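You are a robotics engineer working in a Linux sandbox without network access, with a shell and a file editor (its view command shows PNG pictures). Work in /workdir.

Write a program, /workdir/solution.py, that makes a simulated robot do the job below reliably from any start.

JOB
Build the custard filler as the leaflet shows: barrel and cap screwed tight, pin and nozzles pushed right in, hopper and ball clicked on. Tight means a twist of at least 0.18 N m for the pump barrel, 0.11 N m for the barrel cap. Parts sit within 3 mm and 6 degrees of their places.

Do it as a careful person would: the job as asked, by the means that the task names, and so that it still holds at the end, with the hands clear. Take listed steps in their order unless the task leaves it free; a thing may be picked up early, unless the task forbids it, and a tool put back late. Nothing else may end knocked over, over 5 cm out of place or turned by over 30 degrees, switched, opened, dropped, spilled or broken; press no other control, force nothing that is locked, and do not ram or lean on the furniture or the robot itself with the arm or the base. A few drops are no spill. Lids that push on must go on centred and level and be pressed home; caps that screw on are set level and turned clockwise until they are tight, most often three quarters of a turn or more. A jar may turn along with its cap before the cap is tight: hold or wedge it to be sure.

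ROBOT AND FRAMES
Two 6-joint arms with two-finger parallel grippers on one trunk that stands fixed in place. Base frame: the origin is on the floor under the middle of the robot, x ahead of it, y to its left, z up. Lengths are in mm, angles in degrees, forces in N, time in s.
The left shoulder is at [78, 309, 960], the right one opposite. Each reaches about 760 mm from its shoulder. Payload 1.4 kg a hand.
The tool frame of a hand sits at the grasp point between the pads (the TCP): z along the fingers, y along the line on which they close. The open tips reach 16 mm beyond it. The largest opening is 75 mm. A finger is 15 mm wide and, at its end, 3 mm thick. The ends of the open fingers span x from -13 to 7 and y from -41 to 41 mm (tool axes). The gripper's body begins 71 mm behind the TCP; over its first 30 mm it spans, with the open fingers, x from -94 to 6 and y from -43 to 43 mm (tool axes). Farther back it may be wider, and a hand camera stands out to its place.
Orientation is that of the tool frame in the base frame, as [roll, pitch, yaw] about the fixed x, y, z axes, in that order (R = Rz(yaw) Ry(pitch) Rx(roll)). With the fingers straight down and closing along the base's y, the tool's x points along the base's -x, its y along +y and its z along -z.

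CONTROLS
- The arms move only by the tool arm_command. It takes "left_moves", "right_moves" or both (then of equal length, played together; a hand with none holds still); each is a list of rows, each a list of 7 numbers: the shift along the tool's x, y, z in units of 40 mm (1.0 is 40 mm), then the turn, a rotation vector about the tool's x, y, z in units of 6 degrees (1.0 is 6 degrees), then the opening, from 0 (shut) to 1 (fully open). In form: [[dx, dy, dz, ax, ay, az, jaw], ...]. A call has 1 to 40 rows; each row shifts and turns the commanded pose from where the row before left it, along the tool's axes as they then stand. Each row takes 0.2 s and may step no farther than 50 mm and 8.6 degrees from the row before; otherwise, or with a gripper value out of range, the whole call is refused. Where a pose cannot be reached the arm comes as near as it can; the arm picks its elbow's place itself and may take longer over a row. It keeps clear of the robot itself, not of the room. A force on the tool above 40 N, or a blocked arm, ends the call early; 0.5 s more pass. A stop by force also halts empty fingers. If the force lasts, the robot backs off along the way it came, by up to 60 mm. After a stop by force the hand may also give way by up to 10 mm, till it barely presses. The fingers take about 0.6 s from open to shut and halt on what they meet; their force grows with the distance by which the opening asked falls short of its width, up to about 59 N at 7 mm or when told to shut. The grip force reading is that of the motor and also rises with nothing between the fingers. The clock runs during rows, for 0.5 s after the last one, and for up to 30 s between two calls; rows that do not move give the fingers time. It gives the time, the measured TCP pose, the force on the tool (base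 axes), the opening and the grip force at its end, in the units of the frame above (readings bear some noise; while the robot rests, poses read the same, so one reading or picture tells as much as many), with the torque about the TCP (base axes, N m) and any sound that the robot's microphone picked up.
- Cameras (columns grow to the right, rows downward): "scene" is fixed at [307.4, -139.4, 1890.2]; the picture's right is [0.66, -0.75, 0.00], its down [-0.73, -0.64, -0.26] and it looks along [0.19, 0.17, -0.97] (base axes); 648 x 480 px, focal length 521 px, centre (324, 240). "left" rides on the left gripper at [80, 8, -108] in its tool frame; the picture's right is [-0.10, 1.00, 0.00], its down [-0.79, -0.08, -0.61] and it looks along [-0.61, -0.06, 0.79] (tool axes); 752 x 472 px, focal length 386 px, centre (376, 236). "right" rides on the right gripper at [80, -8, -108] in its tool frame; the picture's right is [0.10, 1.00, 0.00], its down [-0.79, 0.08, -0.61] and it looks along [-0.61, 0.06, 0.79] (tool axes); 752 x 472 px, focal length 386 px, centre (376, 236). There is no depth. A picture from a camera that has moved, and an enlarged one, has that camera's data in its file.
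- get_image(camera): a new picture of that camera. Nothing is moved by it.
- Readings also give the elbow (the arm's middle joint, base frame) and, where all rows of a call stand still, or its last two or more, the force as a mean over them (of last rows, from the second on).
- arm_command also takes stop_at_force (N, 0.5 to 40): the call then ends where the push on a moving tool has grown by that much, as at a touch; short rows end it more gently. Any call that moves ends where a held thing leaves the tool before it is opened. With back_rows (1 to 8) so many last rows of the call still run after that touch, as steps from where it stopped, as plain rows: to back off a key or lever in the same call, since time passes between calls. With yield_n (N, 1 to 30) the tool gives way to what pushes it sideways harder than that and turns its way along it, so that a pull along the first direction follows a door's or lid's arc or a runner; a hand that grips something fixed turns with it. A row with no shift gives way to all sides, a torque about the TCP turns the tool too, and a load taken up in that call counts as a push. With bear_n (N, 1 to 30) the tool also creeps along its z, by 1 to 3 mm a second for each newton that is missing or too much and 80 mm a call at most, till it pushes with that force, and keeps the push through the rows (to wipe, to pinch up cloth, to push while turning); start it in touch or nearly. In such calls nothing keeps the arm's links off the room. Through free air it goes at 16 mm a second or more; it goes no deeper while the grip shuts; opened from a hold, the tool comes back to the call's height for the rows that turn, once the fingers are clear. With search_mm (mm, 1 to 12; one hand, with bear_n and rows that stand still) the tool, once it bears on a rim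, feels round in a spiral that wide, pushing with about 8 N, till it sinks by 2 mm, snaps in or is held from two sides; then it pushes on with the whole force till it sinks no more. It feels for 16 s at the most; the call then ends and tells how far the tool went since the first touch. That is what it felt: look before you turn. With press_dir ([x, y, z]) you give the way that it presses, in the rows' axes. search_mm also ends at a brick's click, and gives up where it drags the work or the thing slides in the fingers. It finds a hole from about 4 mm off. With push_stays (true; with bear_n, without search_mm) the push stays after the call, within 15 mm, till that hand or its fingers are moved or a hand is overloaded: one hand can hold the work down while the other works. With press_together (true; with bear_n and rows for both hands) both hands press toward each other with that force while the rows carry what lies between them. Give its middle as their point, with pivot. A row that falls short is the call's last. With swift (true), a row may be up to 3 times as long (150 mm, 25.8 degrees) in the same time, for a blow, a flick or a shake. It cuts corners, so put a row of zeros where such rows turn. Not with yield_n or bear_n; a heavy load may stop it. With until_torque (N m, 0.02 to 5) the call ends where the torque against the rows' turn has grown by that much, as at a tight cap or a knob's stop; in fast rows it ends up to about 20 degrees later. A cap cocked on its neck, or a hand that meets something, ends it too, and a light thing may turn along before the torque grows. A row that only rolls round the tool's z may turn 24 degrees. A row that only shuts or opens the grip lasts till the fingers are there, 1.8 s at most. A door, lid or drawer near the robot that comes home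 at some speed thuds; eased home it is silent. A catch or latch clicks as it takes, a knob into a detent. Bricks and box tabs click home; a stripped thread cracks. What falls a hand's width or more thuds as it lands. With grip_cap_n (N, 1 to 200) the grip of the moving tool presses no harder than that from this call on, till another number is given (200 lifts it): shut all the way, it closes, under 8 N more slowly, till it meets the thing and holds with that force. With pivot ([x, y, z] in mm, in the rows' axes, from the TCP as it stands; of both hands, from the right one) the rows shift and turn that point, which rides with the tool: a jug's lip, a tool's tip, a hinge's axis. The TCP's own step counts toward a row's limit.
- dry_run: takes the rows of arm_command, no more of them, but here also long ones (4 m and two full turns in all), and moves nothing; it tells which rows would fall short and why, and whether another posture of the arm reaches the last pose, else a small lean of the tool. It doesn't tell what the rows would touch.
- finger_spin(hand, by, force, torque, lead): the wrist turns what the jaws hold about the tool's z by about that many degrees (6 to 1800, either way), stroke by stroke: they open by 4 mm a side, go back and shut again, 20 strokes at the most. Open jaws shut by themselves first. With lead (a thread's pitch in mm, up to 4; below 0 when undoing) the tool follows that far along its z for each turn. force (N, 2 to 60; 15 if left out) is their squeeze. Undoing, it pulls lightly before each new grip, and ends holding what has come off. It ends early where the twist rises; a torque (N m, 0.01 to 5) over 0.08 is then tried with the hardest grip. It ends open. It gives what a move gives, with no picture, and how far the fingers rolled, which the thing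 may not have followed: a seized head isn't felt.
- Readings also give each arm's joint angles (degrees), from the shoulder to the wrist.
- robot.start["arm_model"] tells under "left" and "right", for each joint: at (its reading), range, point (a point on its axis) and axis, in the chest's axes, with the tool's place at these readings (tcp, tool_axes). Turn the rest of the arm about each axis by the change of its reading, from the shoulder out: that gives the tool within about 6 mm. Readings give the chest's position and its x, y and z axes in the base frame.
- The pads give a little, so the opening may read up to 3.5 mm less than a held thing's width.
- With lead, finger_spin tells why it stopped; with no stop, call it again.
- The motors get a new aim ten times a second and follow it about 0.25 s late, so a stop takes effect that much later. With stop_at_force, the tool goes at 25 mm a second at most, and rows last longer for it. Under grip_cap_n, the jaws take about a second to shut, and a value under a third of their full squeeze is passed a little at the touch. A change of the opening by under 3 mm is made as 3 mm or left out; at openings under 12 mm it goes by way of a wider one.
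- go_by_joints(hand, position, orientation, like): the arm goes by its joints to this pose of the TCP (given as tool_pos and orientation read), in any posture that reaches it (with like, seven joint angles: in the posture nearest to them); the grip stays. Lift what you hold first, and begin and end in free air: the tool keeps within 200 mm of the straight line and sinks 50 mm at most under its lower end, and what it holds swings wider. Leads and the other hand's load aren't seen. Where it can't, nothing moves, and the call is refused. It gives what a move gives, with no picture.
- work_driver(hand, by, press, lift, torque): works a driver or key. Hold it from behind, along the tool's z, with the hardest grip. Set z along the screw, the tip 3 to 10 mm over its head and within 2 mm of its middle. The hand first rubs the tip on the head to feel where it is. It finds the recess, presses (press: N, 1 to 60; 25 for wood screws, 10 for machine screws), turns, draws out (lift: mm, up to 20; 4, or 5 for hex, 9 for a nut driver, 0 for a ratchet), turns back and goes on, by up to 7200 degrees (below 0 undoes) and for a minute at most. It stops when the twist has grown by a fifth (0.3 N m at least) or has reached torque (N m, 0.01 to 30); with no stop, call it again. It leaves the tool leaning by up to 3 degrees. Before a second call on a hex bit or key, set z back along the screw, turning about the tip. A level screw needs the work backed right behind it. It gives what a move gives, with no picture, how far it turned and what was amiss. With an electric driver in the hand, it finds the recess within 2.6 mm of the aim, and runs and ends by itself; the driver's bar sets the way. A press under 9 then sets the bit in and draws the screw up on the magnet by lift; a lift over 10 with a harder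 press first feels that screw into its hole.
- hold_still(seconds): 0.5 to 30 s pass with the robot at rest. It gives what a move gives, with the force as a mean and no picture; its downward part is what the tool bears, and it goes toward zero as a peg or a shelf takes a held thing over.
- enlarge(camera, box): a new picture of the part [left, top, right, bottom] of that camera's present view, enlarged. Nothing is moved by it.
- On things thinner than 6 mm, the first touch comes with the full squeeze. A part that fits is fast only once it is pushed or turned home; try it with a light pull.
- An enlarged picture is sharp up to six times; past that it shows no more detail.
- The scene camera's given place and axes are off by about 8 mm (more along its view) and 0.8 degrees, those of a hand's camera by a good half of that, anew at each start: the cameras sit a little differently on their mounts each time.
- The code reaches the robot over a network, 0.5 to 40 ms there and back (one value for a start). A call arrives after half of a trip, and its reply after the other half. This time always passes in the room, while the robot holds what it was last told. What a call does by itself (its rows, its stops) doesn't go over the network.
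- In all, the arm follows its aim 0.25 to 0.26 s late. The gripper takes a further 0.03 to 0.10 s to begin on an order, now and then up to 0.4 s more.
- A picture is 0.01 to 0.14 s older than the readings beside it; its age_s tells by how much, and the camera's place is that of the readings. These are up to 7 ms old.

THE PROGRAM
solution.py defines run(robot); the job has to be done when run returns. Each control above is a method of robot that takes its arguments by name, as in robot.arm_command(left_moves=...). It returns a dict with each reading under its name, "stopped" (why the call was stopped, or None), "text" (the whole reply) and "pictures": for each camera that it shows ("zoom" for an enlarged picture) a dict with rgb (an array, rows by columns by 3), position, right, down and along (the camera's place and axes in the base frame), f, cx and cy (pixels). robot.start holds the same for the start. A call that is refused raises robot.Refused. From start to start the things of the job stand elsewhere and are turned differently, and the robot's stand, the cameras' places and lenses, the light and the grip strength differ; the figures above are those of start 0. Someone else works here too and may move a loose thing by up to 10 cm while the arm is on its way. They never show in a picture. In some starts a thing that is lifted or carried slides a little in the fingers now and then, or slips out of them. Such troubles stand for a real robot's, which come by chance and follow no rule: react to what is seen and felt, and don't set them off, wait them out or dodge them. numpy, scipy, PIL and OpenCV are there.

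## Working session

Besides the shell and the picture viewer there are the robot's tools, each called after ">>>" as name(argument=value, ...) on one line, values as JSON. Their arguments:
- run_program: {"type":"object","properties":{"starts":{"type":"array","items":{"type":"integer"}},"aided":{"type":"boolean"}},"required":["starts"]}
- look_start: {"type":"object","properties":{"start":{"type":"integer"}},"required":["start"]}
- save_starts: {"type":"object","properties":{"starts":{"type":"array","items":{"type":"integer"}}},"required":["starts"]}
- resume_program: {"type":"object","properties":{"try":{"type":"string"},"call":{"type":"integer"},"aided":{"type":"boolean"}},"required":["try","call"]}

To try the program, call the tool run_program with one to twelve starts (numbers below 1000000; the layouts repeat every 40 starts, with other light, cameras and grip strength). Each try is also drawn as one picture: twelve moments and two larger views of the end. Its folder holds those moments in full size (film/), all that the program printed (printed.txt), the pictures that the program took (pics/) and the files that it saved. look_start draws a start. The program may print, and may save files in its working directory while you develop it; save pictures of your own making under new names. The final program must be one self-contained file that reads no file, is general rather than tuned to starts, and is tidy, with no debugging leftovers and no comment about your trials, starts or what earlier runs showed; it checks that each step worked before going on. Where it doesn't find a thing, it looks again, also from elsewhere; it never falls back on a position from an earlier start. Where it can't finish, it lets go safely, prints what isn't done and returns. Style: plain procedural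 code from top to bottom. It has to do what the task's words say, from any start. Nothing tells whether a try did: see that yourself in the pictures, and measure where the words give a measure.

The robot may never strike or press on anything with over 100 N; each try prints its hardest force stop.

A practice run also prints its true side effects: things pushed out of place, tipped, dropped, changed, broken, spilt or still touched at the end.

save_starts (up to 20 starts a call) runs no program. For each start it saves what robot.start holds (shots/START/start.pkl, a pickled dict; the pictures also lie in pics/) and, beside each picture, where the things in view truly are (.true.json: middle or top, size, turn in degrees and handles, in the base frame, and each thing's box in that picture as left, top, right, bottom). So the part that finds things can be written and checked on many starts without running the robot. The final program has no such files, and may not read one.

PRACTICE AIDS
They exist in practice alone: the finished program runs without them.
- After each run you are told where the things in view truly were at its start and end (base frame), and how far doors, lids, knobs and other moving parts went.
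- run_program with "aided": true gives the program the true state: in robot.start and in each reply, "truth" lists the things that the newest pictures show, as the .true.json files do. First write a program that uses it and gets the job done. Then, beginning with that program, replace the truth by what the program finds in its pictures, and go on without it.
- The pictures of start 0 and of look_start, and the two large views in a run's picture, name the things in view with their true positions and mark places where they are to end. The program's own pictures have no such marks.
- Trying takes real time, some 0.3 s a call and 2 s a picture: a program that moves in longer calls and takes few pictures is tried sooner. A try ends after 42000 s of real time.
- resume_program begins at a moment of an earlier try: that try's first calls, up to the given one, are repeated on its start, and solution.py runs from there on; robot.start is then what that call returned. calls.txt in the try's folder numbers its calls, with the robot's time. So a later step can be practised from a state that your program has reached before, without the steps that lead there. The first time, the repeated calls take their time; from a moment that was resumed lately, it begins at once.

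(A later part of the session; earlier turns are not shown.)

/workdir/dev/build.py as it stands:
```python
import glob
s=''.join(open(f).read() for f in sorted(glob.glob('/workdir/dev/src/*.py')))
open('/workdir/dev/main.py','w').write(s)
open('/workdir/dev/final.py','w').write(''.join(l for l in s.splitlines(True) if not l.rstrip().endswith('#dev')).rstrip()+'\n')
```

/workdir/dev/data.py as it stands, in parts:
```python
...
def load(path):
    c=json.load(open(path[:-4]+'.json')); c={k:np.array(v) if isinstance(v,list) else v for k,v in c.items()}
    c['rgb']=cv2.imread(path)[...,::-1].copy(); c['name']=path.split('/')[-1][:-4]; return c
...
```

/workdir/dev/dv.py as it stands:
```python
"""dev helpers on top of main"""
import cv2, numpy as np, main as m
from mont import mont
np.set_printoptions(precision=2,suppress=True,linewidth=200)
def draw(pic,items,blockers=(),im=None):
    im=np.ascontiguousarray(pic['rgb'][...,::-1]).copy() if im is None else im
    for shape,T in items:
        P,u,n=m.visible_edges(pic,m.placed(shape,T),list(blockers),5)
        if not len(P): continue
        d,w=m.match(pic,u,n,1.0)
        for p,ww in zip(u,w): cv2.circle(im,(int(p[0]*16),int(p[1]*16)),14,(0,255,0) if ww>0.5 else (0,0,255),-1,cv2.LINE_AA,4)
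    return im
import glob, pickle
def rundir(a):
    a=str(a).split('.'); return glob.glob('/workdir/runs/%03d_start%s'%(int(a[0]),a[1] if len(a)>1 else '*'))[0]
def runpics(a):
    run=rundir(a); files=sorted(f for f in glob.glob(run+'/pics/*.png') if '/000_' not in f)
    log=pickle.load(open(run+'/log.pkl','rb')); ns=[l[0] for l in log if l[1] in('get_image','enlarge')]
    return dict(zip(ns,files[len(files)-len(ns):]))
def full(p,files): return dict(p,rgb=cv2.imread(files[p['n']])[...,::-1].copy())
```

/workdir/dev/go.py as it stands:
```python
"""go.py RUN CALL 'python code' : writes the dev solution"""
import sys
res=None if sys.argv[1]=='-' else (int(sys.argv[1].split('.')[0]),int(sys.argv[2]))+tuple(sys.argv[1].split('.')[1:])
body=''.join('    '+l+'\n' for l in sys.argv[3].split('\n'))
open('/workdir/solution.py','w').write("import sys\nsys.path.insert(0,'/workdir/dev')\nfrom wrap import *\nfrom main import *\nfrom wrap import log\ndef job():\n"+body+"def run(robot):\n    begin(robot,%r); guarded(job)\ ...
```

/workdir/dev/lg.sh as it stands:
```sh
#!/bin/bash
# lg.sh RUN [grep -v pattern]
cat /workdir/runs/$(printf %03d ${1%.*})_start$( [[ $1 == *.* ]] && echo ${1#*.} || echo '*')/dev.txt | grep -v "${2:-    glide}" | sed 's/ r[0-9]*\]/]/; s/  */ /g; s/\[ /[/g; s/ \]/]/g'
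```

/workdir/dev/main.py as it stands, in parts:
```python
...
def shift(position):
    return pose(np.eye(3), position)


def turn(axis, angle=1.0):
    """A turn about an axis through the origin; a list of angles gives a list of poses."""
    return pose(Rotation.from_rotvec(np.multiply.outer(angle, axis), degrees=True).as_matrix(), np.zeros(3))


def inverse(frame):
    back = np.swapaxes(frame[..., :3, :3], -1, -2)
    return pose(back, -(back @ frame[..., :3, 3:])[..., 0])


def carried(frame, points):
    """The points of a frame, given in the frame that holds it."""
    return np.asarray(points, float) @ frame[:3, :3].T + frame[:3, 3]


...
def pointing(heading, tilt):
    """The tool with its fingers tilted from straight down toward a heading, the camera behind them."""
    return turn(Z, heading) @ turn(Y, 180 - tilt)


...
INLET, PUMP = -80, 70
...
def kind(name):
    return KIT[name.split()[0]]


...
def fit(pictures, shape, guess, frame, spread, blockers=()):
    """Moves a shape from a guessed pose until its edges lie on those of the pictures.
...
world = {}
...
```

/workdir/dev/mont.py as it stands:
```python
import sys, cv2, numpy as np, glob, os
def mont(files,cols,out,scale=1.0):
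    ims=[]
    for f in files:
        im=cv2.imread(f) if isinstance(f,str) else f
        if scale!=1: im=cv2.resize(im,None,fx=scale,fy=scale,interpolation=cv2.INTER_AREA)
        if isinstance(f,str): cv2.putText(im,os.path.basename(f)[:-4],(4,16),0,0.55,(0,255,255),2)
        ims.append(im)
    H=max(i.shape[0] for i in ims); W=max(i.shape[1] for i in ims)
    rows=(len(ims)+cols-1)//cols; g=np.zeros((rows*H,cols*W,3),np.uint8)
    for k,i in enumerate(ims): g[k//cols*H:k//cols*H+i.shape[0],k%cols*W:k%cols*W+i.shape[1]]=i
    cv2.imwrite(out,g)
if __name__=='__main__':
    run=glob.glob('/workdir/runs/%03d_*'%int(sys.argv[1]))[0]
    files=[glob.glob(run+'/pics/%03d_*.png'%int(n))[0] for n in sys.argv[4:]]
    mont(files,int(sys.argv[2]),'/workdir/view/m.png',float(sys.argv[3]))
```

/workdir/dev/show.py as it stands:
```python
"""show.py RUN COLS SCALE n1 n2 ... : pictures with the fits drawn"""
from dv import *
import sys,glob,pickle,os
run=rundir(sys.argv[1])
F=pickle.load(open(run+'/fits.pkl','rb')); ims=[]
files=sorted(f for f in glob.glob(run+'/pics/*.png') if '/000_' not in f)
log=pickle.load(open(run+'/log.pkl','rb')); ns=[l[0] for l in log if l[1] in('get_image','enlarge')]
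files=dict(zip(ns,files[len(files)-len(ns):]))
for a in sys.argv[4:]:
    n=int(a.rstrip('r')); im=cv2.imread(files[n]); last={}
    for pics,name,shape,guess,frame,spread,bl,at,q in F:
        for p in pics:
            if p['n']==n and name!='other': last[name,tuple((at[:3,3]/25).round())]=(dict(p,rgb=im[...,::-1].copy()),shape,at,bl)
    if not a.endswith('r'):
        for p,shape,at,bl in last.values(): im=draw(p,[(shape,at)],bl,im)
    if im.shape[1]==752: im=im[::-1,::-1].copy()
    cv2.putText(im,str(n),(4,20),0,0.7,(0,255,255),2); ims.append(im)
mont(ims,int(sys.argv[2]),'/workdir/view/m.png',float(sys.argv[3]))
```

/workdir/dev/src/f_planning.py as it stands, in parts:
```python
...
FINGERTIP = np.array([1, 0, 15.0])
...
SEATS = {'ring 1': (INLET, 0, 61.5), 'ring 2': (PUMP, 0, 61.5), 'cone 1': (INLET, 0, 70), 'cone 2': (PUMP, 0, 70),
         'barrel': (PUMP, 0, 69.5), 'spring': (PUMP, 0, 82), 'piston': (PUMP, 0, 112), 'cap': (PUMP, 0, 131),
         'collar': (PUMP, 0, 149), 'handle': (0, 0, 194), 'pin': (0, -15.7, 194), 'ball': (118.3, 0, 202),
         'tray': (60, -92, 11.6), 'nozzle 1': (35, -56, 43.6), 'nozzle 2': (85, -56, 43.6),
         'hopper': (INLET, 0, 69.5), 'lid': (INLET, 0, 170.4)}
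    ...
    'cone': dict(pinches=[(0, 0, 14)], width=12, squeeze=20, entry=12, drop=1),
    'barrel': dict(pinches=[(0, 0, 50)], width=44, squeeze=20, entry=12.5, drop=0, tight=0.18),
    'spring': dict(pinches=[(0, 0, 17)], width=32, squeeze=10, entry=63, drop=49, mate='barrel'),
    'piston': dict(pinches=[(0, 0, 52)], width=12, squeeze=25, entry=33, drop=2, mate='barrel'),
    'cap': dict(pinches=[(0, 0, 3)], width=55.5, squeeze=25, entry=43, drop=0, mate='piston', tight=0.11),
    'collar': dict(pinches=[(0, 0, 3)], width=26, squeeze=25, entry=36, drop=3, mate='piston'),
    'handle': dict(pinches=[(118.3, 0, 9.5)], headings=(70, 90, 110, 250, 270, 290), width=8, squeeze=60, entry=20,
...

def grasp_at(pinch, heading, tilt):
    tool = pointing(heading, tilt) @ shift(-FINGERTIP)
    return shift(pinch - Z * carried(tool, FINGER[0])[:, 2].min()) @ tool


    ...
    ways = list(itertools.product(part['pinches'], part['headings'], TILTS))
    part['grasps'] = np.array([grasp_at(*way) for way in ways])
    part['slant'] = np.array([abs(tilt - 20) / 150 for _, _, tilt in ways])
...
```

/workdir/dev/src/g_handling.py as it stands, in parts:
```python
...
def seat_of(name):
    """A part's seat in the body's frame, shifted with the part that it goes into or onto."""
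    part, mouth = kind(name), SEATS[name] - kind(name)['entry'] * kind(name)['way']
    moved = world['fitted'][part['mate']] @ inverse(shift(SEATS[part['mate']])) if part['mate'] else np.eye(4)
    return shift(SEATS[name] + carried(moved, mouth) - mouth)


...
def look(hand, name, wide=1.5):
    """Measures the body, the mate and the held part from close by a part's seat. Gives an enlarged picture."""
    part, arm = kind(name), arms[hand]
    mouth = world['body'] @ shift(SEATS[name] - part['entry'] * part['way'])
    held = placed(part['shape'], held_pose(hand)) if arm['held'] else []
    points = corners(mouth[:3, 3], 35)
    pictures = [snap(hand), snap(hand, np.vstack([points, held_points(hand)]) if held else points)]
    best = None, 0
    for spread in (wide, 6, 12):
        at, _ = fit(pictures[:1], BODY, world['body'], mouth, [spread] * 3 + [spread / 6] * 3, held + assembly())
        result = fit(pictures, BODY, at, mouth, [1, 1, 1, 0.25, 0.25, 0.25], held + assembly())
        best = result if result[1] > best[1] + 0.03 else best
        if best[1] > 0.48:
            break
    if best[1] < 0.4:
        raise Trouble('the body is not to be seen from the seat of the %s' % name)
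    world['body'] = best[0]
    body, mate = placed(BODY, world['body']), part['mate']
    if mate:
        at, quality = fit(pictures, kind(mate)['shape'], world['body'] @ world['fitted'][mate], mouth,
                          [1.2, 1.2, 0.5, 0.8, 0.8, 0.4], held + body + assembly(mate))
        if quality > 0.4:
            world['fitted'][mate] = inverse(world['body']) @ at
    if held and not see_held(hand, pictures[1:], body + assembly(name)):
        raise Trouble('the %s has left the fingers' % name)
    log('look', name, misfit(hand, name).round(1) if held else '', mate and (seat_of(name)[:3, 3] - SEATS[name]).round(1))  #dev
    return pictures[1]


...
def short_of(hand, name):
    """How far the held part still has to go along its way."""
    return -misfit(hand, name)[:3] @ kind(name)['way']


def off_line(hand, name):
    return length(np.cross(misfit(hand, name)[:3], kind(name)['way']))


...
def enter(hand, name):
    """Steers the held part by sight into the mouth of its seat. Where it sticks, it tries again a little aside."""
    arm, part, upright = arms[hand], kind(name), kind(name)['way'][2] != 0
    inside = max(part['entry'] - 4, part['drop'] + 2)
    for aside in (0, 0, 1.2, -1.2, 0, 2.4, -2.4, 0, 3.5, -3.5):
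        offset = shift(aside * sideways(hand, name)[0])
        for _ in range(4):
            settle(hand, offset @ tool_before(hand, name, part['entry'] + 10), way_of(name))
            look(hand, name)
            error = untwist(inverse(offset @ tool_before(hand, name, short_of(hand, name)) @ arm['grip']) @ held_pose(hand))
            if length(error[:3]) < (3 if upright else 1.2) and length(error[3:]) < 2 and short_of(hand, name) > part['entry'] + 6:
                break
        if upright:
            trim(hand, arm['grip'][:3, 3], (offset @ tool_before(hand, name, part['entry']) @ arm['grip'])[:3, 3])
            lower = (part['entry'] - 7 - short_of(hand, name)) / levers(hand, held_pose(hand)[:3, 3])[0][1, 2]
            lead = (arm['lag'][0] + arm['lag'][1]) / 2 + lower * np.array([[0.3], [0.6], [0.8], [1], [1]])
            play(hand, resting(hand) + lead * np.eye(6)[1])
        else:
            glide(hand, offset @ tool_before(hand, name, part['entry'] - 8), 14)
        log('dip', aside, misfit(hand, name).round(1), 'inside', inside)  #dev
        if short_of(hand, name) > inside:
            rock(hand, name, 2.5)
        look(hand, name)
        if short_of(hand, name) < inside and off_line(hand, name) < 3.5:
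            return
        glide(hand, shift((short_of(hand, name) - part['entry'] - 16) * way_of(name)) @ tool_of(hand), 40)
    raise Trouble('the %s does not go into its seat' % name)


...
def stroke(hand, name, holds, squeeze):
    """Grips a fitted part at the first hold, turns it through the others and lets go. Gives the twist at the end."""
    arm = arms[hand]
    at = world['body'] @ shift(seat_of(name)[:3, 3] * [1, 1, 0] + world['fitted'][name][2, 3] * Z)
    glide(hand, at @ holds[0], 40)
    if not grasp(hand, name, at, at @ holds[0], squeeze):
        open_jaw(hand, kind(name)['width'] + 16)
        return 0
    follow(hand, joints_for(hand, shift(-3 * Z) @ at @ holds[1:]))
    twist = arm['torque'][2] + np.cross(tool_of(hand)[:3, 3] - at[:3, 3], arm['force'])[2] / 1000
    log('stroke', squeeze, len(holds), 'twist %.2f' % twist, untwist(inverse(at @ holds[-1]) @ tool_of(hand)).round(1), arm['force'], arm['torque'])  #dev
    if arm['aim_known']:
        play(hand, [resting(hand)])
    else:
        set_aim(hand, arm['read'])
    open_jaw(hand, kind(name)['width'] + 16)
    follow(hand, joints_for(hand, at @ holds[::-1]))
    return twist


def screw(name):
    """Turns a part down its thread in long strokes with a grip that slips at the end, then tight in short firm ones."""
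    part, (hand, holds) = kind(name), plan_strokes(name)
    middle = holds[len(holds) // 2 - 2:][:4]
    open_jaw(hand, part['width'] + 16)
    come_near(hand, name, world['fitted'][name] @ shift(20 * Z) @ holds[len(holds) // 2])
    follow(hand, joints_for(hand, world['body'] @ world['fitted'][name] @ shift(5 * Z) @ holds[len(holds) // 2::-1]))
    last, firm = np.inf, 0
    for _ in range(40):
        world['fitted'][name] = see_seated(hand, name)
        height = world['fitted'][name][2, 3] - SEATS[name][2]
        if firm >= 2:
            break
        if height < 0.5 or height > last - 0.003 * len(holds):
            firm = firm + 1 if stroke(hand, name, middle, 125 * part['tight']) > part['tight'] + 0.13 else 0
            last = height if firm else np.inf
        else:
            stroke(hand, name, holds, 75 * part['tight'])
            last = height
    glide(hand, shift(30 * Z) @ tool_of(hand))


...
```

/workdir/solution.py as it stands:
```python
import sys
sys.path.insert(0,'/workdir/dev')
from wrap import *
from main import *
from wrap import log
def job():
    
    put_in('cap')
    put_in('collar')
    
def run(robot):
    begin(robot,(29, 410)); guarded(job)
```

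View /workdir/view/m.png

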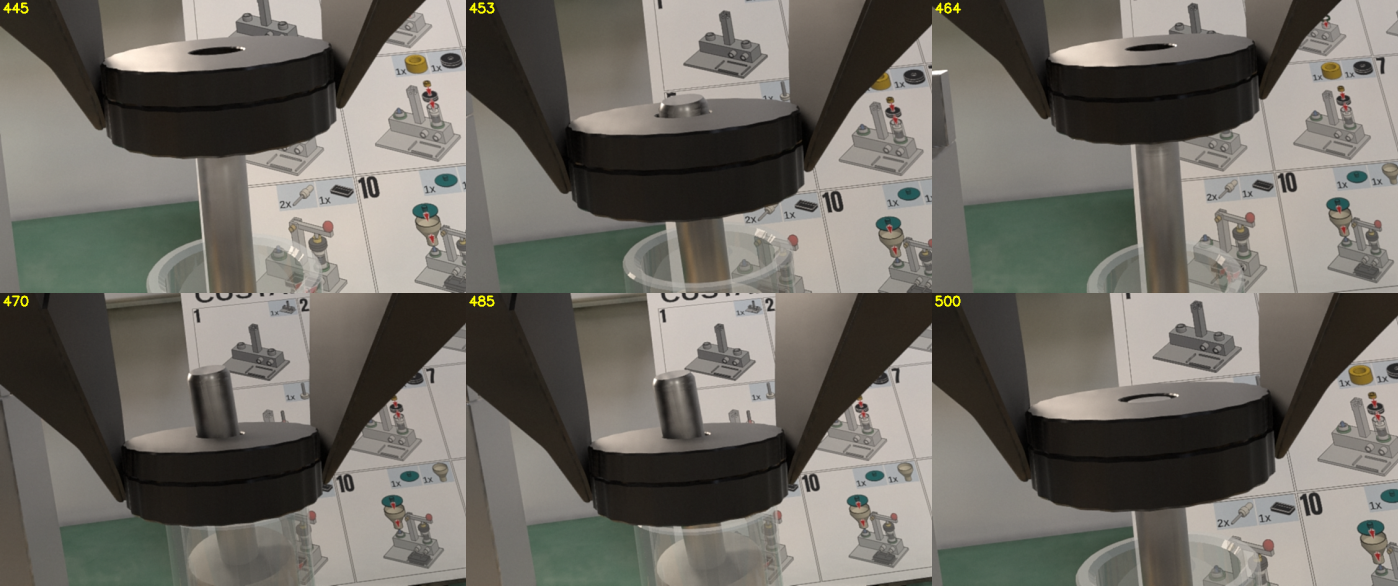

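```bash
cd /workdir/dev; python3 - <<'EOF'
p='src/f_planning.py'; s=open(p).read()
s=s.replace("'cap': (PUMP, 0, 131)","'cap': (PUMP, 0, 135)").replace("'collar': (PUMP, 0, 149)","'collar': (PUMP, 0, 153)")
s=s.replace("squeeze=25, entry=43, drop=0, mate='piston'","squeeze=25, entry=36, drop=6, mate='piston'").replace("squeeze=25, entry=36, drop=3, mate='piston'","squeeze=25, entry=32, drop=3, mate='piston'")
s=s.replace("squeeze=20, entry=12.5, drop=0, tight=0.18","squeeze=20, entry=12.5, drop=6, tight=0.18")
open(p,'w').write(s)
p='src/g_handling.py'; s=open(p).read()
s=s.replace("""        if short_of(hand, name) < inside and off_line(hand, name) < 3.5:
            return
""","""        if short_of(hand, name) < inside and off_line(hand, name) < (13 if part['mate'] == 'piston' else 3.5):
            if part['mate'] == 'piston':  # the rod leans with the part that is now round it
                world['fitted']['piston'] = shift(SEATS['piston'])
            return
""")
s=s.replace("    if mate:\n        at, quality = fit(pictures, kind(mate)","    if mate and held:\n        at, quality = fit(pictures, kind(mate)")
s=s.replace("""        if height < 0.5 or height > last - 0.003 * len(holds):
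            firm = firm + 1 if stroke(hand, name, middle, 125 * part['tight']) > part['tight'] + 0.13 else 0
            last = height if firm else np.inf
""","""        if firm or height < 0.4 or height > last - 0.01 * len(holds):
            firm = firm + 1 if stroke(hand, name, middle, 130 * part['tight']) > part['tight'] + 0.12 else 0
            last = np.inf
""")
s=s.replace("at = world['body'] @ shift(seat_of(name)[:3, 3] * [1, 1, 0] + world['fitted'][name][2, 3] * Z)","at = world['body'] @ shift([*SEATS[name][:2], world['fitted'][name][2, 3]])")
s=s.replace("    inside = max(part['entry'] - 4, part['drop'] + 2)","    inside = max(part['entry'] - 4, part['drop'] + 1.5)")
open(p,'w').write(s)
EOF
python3 build.py
python3 go.py 30 683 "
put_in('handle')
"
```

```text
(no output)
```

>>> resume_program(try="030_start0", call=683, aided=true)

```text
start 0: the program ran to its end; ended at 993 s after 70 calls; force stops 0; side effects: none; picture: runs/031_start0/film.png
truly, at the start (base frame, mm): filler body middle [510.0, 40.0, 855.0], turned -91.0 degrees; valve cone middle [428.0, 288.0, 764.0], turned -91.0 degrees; seal ring middle [429.0, 448.0, 763.0], turned -91.0 degrees; valve cone middle [427.0, 228.0, 764.0], turned -91.0 degrees; seal ring middle [428.0, 363.0, 763.0], turned -91.0 degrees; return spring middle [558.0, -153.0, 767.0], turned -91.0 degrees; piston middle [517.0, 258.0, 788.0], turned -91.0 degrees; dose collar middle [558.0, -223.0, 759.0], turned -91.0 degrees; pump handle middle [642.0, -334.0, 776.0], turned -91.0 degrees; pivot pin middle [460.0, -307.0, 772.0], turned -91.0 degrees; drip catcher middle [643.0, -184.0, 761.0], turned -91.0 degrees; filling nozzle middle [458.0, -162.0, 772.0], turned -91.0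 degrees; filling nozzle middle [458.0, -232.0, 772.0], turned -91.0 degrees; hopper top middle [628.0, 276.0, 767.0], turned -91.0 degrees; pump barrel middle [519.0, 438.0, 789.0], turned -91.0 degrees; barrel cap middle [518.0, 348.0, 761.0], turned -91.0 degrees
truly, at the end (base frame, mm): filler body middle [510.0, 40.0, 855.0], turned -91.0 degrees; seal ring middle [554.0, -28.0, 818.0], turned -153.0 degrees; valve cone middle [556.0, 122.0, 834.0], turned -97.0 degrees; seal ring middle [556.0, 122.0, 818.0], turned -163.0 degrees; piston middle [555.0, -27.0, 900.0], turned -99.0 degrees; dose collar middle [555.0, -27.0, 912.0], turned -88.0 degrees; pump handle middle [554.0, -17.0, 953.0], turned -91.0 degrees; pivot pin middle [460.0, -306.0, 772.0], turned -91.0 degrees; drip catcher middle [643.0, -184.0, 761.0], turned -91.0 degrees; filling nozzle middle [457.0, -232.0, 772.0], turned -91.0 degrees; hopper top middle [628.0, 277.0, 767.0], turned -91.0 degrees; pump barrel middle [554.0, -28.0, 859.0], turned -113.0 degrees; barrel cap middle [554.0, -28.0, 896.0], turned -74.0 degrees; ball grip middle [557.0, -298.0, 767.0], turned -91.0 degrees; custard hopper middle [629.0, 427.0, 806.0], turned -91.0 degrees; filler board middle [535.0, 37.0, 756.0], turned -91.0 degrees
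```

```bash
cd /workdir/dev; ./lg.sh 31 "    glide\|fit body\|trim"
```

```text
[683 922s] grasp handle right tilt 42 1.12 1.12
[689 932s] fit handle [689] q 0.72 d [-2.8 -4.6 0.2 -0.2 0.1 0.2]
[689 932s] fit other [689] q 0.52 d [-0.1 0.1 0.1 0. 0. -0.]
[689 932s] fit other [689] q 0.17 d [-0.6 0.1 -1.7 0. 0. 0.]
[693 936s] fit handle [693] q 0.73 d [-0.5 -0.1 -0. -0.1 -0.1 -0.2]
[693 936s] fit other [693] q 0.55 d [-0.1 0.1 0.1 -0. 0. -0.]
[693 936s] fit other [693] q 0.12 d [-0.3 0.2 -1.3 -0. -0. 0.]
[694 937s] pick miss [0.4 -0.8 -0.8 0. -0.2 0.2]
[695 938s] gap 7.0 for 8 [0.3 -1. -0.4 0.3 -0. 0.3]
[696 940s] STOPPED stopped in row 4 (right hand): the held thing left the tool; the commanded pose is now the measured one
[698 941s] fit handle [698] q 0.50 d [2.7 -0.2 0.7 -0. 5.1 2.]
[698 941s] fit handle [698] q 0.55 d [3.9 -1.1 2.7 -6.8 -3.7 -4.8]
[701 945s] grasp handle right tilt 42 1.12 1.12
[707 950s] fit handle [707] q 0.73 d [-9.6 -1.4 0.6 -0.1 0.1 7.9]
[707 950s] fit other [707] q 0.51 d [-0. 0. 0. -0. -0. -0.]
[707 950s] fit other [707] q 0.17 d [-0.7 0.5 -2.1 0. -0. -0.]
[707 950s] grasp handle right tilt 42 1.12 1.12
[713 956s] fit handle [713] q 0.73 d [-0. -0.1 -0.1 -0.1 0. -0.]
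[713 956s] fit other [713] q 0.56 d [0.1 -0. 0.1 0. -0. -0.]
[713 956s] fit other [713] q 0.17 d [-0.5 0.5 -1.8 -0. 0. 0.]
[717 959s] fit handle [717] q 0.72 d [-0. 0.2 -0.2 0.1 -0.1 0.2]
[717 959s] fit other [717] q 0.54 d [-0. 0.1 0. 0. -0. 0.]
[717 959s] fit other [717] q 0.05 d [0.4 -0.2 1. -0. -0. 0.]
[718 961s] pick miss [0.6 -0. -0.1 -0.1 0.2 0.1]
[719 962s] gap 7.0 for 8 [0.9 0.1 0.1 -0.1 0.2 -0.]
[722 965s] fit handle [722] q 0.72 d [1.2 0.3 -1.9 0.6 0.8 0.4]
[726 971s] fit handle [726] q 0.69 d [-0.6 0.3 2.2 -0.8 -0.4 -2.6]
[726 971s] look handle [17.1 -51.5 49.2 -0.7 -2.1 2.6] None
[732 976s] fit handle [732] q 0.67 d [-0.7 -0.3 1.5 -0.7 -0.3 -0.5]
[732 976s] look handle [3.4 -4.1 19. -1.6 -0.8 0.6] None
[737 980s] fit handle [737] q 0.71 d [0.1 -0.4 -0.5 -2.2 0.6 -1.2]
[737 980s] look handle [0.3 -8.4 24.6 -1.7 0.2 2.2] None
[742 983s] fit handle [742] q 0.76 d [0.7 0. -0.8 0.2 -0.2 0.2]
[742 983s] look handle [0.8 -2.7 26.6 -0.6 -0.3 -0.5] None
[744 986s] dip 0 [0.6 0.2 8.1 -1.9 -1.2 -0.6] inside 16
[747 988s] fit handle [747] q 0.73 d [-0.5 -0. 0.8 -0.5 -0.2 -0.1]
[747 988s] look handle [0.1 1. 10. -1.6 -0.8 -0.2] None
[748 989s] feed -1 [0.4 1.5 0.1 0.4 -0.1 0.] [3.5 0.9 0.8]
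[748 989s] STATE fed handle
[753 993s] look handle None
[753 993s] fit handle [753] q 0.77 d [0.3 0.1 -1.4 0.7 0.6 -0.1]
[753 993s] SEATED handle 0.77 [0.3 0.2 -0.8 0.7 0.6 -0.1]
[753 993s] TRUTH body [510.0, 40.0, 855.0] -91.0 [('valve cone', [-80.0, -0.0, 82.0], 0), ('seal ring', [-80.0, -0.0, 66.0], 0), ('piston', [69.0, 1.0, 148.0], 0), ('dose collar', [69.0, 1.0, 160.0], 0), ('pump handle', [59.0, -0.0, 201.0], 0), ('pump barrel', [70.0, 0.0, 107.0], 0), ('barrel cap', [70.0, 0.0, 144.0], 0), ('filler board', [5.0, -20.0, 4.0], 0)]
[753 993s] STATE handle
```

```bash
cd /workdir/dev; cat > tr.py <<'EOF'
"""tr.py RUN name... : changes of the truth along a run (body frame)"""
from dv import *
from main import *
import sys
L=pickle.load(open(rundir(sys.argv[1])+'/log.pkl','rb')); last={}; B=None
for n,name,k,r in L:
    T=r.get('truth') or []
    for x in T:
        if x['name']=='filler body': B=shift(x['centre'])@turn(Z,x['yaw'])@shift([-2.5,45,-103]); 
    for w in sys.argv[2:]:
        v=[(x['centre'] if B is None or w=='body' else carried(inverse(B),x['centre']).round().tolist(),x['yaw'],x['tilt']) for x in T if w in x['name']]
        if v and v!=last.get(w): print(n,w,v); last[w]=v
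EOF
python3 tr.py 30 'barrel cap' | tail -12; python3 tr.py 31 'barrel cap' handle body
```

```text
551 barrel cap [([70.0, 1.0, 147.0], -35.0, 0)]
559 barrel cap [([70.0, 1.0, 147.0], -36.0, 0)]
560 barrel cap [([70.0, 1.0, 147.0], -126.0, 0)]
569 barrel cap [([70.0, 1.0, 146.0], 144.0, 0)]
577 barrel cap [([70.0, 1.0, 146.0], 143.0, 0)]
578 barrel cap [([70.0, 1.0, 145.0], 53.0, 0)]
579 barrel cap [([70.0, 0.0, 145.0], 53.0, 0)]
580 barrel cap [([70.0, 1.0, 145.0], 53.0, 0)]
587 barrel cap [([70.0, 0.0, 144.0], -37.0, 0)]
595 barrel cap [([70.0, 0.0, 144.0], -38.0, 0)]
596 barrel cap [([70.0, 0.0, 144.0], -101.0, 0)]
605 barrel cap [([70.0, 0.0, 144.0], -102.0, 0)]
684 barrel cap [([70.0, 0.0, 144.0], -74.0, 0)]
684 handle [([374.0, 94.0, 24.0], -91.0, 0)]
684 body [([510.0, 40.0, 855.0], -91.0, 0)]
695 handle [([375.0, 93.0, 24.0], -89.0, 0)]
696 handle [([375.0, 86.0, 24.0], -86.0, 0)]
699 handle [([376.0, 84.0, 24.0], -82.0, 0)]
700 handle [([376.0, 84.0, 24.0], -83.0, 0)]
719 handle [([375.0, 84.0, 24.0], -82.0, 0)]
720 handle [([375.0, 79.0, 42.0], -82.0, 1)]
723 handle [([76.0, -51.0, 254.0], -86.0, 4)]
727 handle [([58.0, -4.0, 236.0], -86.0, 3)]
728 handle [([61.0, -5.0, 239.0], -88.0, 4)]
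729 handle [([63.0, -6.0, 223.0], -88.0, 4)]
733 handle [([61.0, -7.0, 239.0], -88.0, 4)]
734 handle [([60.0, -6.0, 227.0], -89.0, 4)]
735 handle [([59.0, -6.0, 227.0], -89.0, 4)]
738 handle [([62.0, -5.0, 234.0], -91.0, 4)]
739 handle [([60.0, -3.0, 229.0], -91.0, 3)]
743 handle [([59.0, -0.0, 233.0], -91.0, 2)]
744 handle [([59.0, -0.0, 213.0], -91.0, 4)]
748 handle [([59.0, -0.0, 202.0], -91.0, 1)]
749 handle [([59.0, -0.0, 201.0], -91.0, 0)]
```

```bash
cd /workdir/dev; python3 show.py 31 3 0.62 693 698r 722 742 747 753
```

```text
(no output)
```

View /workdir/view/m.png

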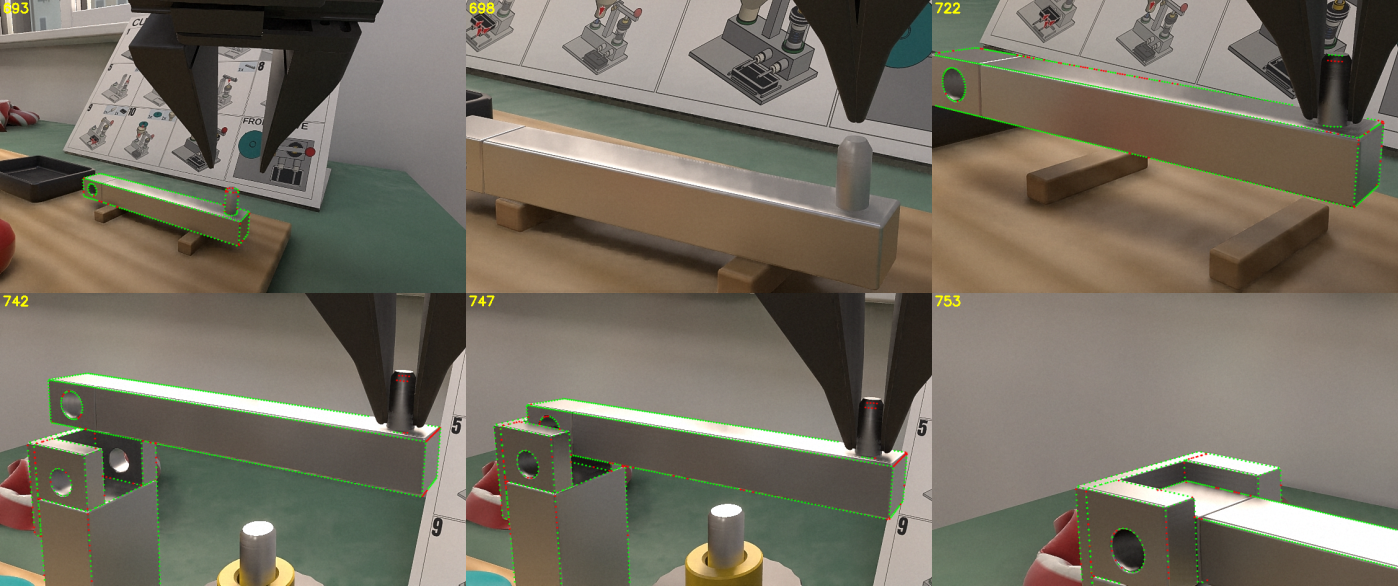

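```bash
cd /workdir/dev; python3 - <<'EOF'
p='src/f_planning.py'; s=open(p).read()
s=s.replace('''def grasp_at(pinch, heading, tilt):
    tool = pointing(heading, tilt) @ shift(-FINGERTIP)
''','''def grasp_at(pinch, heading, tilt, upright):
    """The tool's pose for a pinch. The more the fingers are tilted, the deeper they take an upright part."""
    tool = pointing(heading, tilt) @ shift(-FINGERTIP - upright * np.clip((tilt - 10) / 5, 0, 6) * X)
''')
s=s.replace("np.array([grasp_at(*way) for way in ways])","np.array([grasp_at(*way, part['axis'] is not Y) for way in ways])")
s=s.replace("'handle': (0, 0, 194)","'handle': (0, 0, 193.5)")
open(p,'w').write(s)
EOF
python3 build.py
python3 go.py 31 753 "
name='pin'
hand=bring(name)
a=arms[hand]
log('in',misfit(hand,name).round(1))
at=held_pose(hand)
open_jaw(hand,30)
tool=shift(-8*way_of(name))@tool_of(hand)
glide(hand,tool,30)
grasp(hand,name,at,tool,60)
look(hand,name)
save('regrip')
last=1
for F in (4,8,12,16,20,24,28):
    r=push(hand,tool_before(hand,name,short_of(hand,name)),held_pose(hand)[:3,3],np.outer(np.linspace(last,F,3),way_of(name))); last=F
    look(hand,name)
    log('PUSH',F,misfit(hand,name).round(1),a['force'],(a['aim']-a['read']).round(1))
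    if short_of(hand,name)<0.7: break
push(hand,tool_before(hand,name,short_of(hand,name)),held_pose(hand)[:3,3],np.outer(np.linspace(last,0.5,5),way_of(name)))
let_go(hand,way_of(name))
world['fitted'][name]=see_seated(hand,name)
truth(); save(name)
"
```

```text
(no output)
```

>>> resume_program(try="031_start0", call=753, aided=true)

```text
start 0: the program ran to its end; ended at 1256 s after 274 calls; force stops 0; side effects: cf pin is still touched; picture: runs/032_start0/film.png
truly, at the start (base frame, mm): filler body middle [510.0, 40.0, 855.0], turned -91.0 degrees; valve cone middle [428.0, 288.0, 764.0], turned -91.0 degrees; seal ring middle [429.0, 448.0, 763.0], turned -91.0 degrees; valve cone middle [427.0, 228.0, 764.0], turned -91.0 degrees; seal ring middle [428.0, 363.0, 763.0], turned -91.0 degrees; return spring middle [558.0, -153.0, 767.0], turned -91.0 degrees; piston middle [517.0, 258.0, 788.0], turned -91.0 degrees; dose collar middle [558.0, -223.0, 759.0], turned -91.0 degrees; pump handle middle [642.0, -334.0, 776.0], turned -91.0 degrees; pivot pin middle [460.0, -307.0, 772.0], turned -91.0 degrees; drip catcher middle [643.0, -184.0, 761.0], turned -91.0 degrees; filling nozzle middle [458.0, -162.0, 772.0], turned -91.0 degrees; filling nozzle middle [458.0, -232.0, 772.0], turned -91.0 degrees; hopper top middle [628.0, 276.0, 767.0], turned -91.0 degrees; pump barrel middle [519.0, 438.0, 789.0], turned -91.0 degrees; barrel cap middle [518.0, 348.0, 761.0], turned -91.0 degrees
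truly, at the end (base frame, mm): filler body middle [511.0, 40.0, 855.0], turned -91.0 degrees; valve cone middle [554.0, -27.0, 834.0], turned -27.0 degrees; seal ring middle [554.0, -28.0, 818.0], turned -153.0 degrees; valve cone middle [556.0, 123.0, 834.0], turned -97.0 degrees; seal ring middle [557.0, 122.0, 818.0], turned -162.0 degrees; return spring middle [553.0, -28.0, 849.0], turned -70.0 degrees; piston middle [555.0, -27.0, 900.0], turned -99.0 degrees; dose collar middle [555.0, -27.0, 912.0], turned -88.0 degrees; pump handle middle [670.0, -39.0, 760.0], turned -111.0 degrees; pivot pin middle [515.0, 43.0, 944.0], turned -94.0 degrees; drip catcher middle [643.0, -184.0, 761.0], turned -91.0 degrees; filling nozzle middle [458.0, -162.0, 772.0], turned -91.0 degrees; filling nozzle middle [458.0, -232.0, 772.0], turned -91.0 degrees; hopper top middle [628.0, 277.0, 767.0], turned -91.0 degrees; pump barrel middle [555.0, -28.0, 859.0], turned -112.0 degrees; barrel cap middle [555.0, -28.0, 896.0], turned -74.0 degrees
enter(hand, name)
    ~~~~~^^^^^^^^^^^^
  File "/workdir/dev/main.py", line 1340, in enter
    raise Trouble('the %s does not go into its seat' % name)
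main.Trouble: the pin does not go into its seat
```

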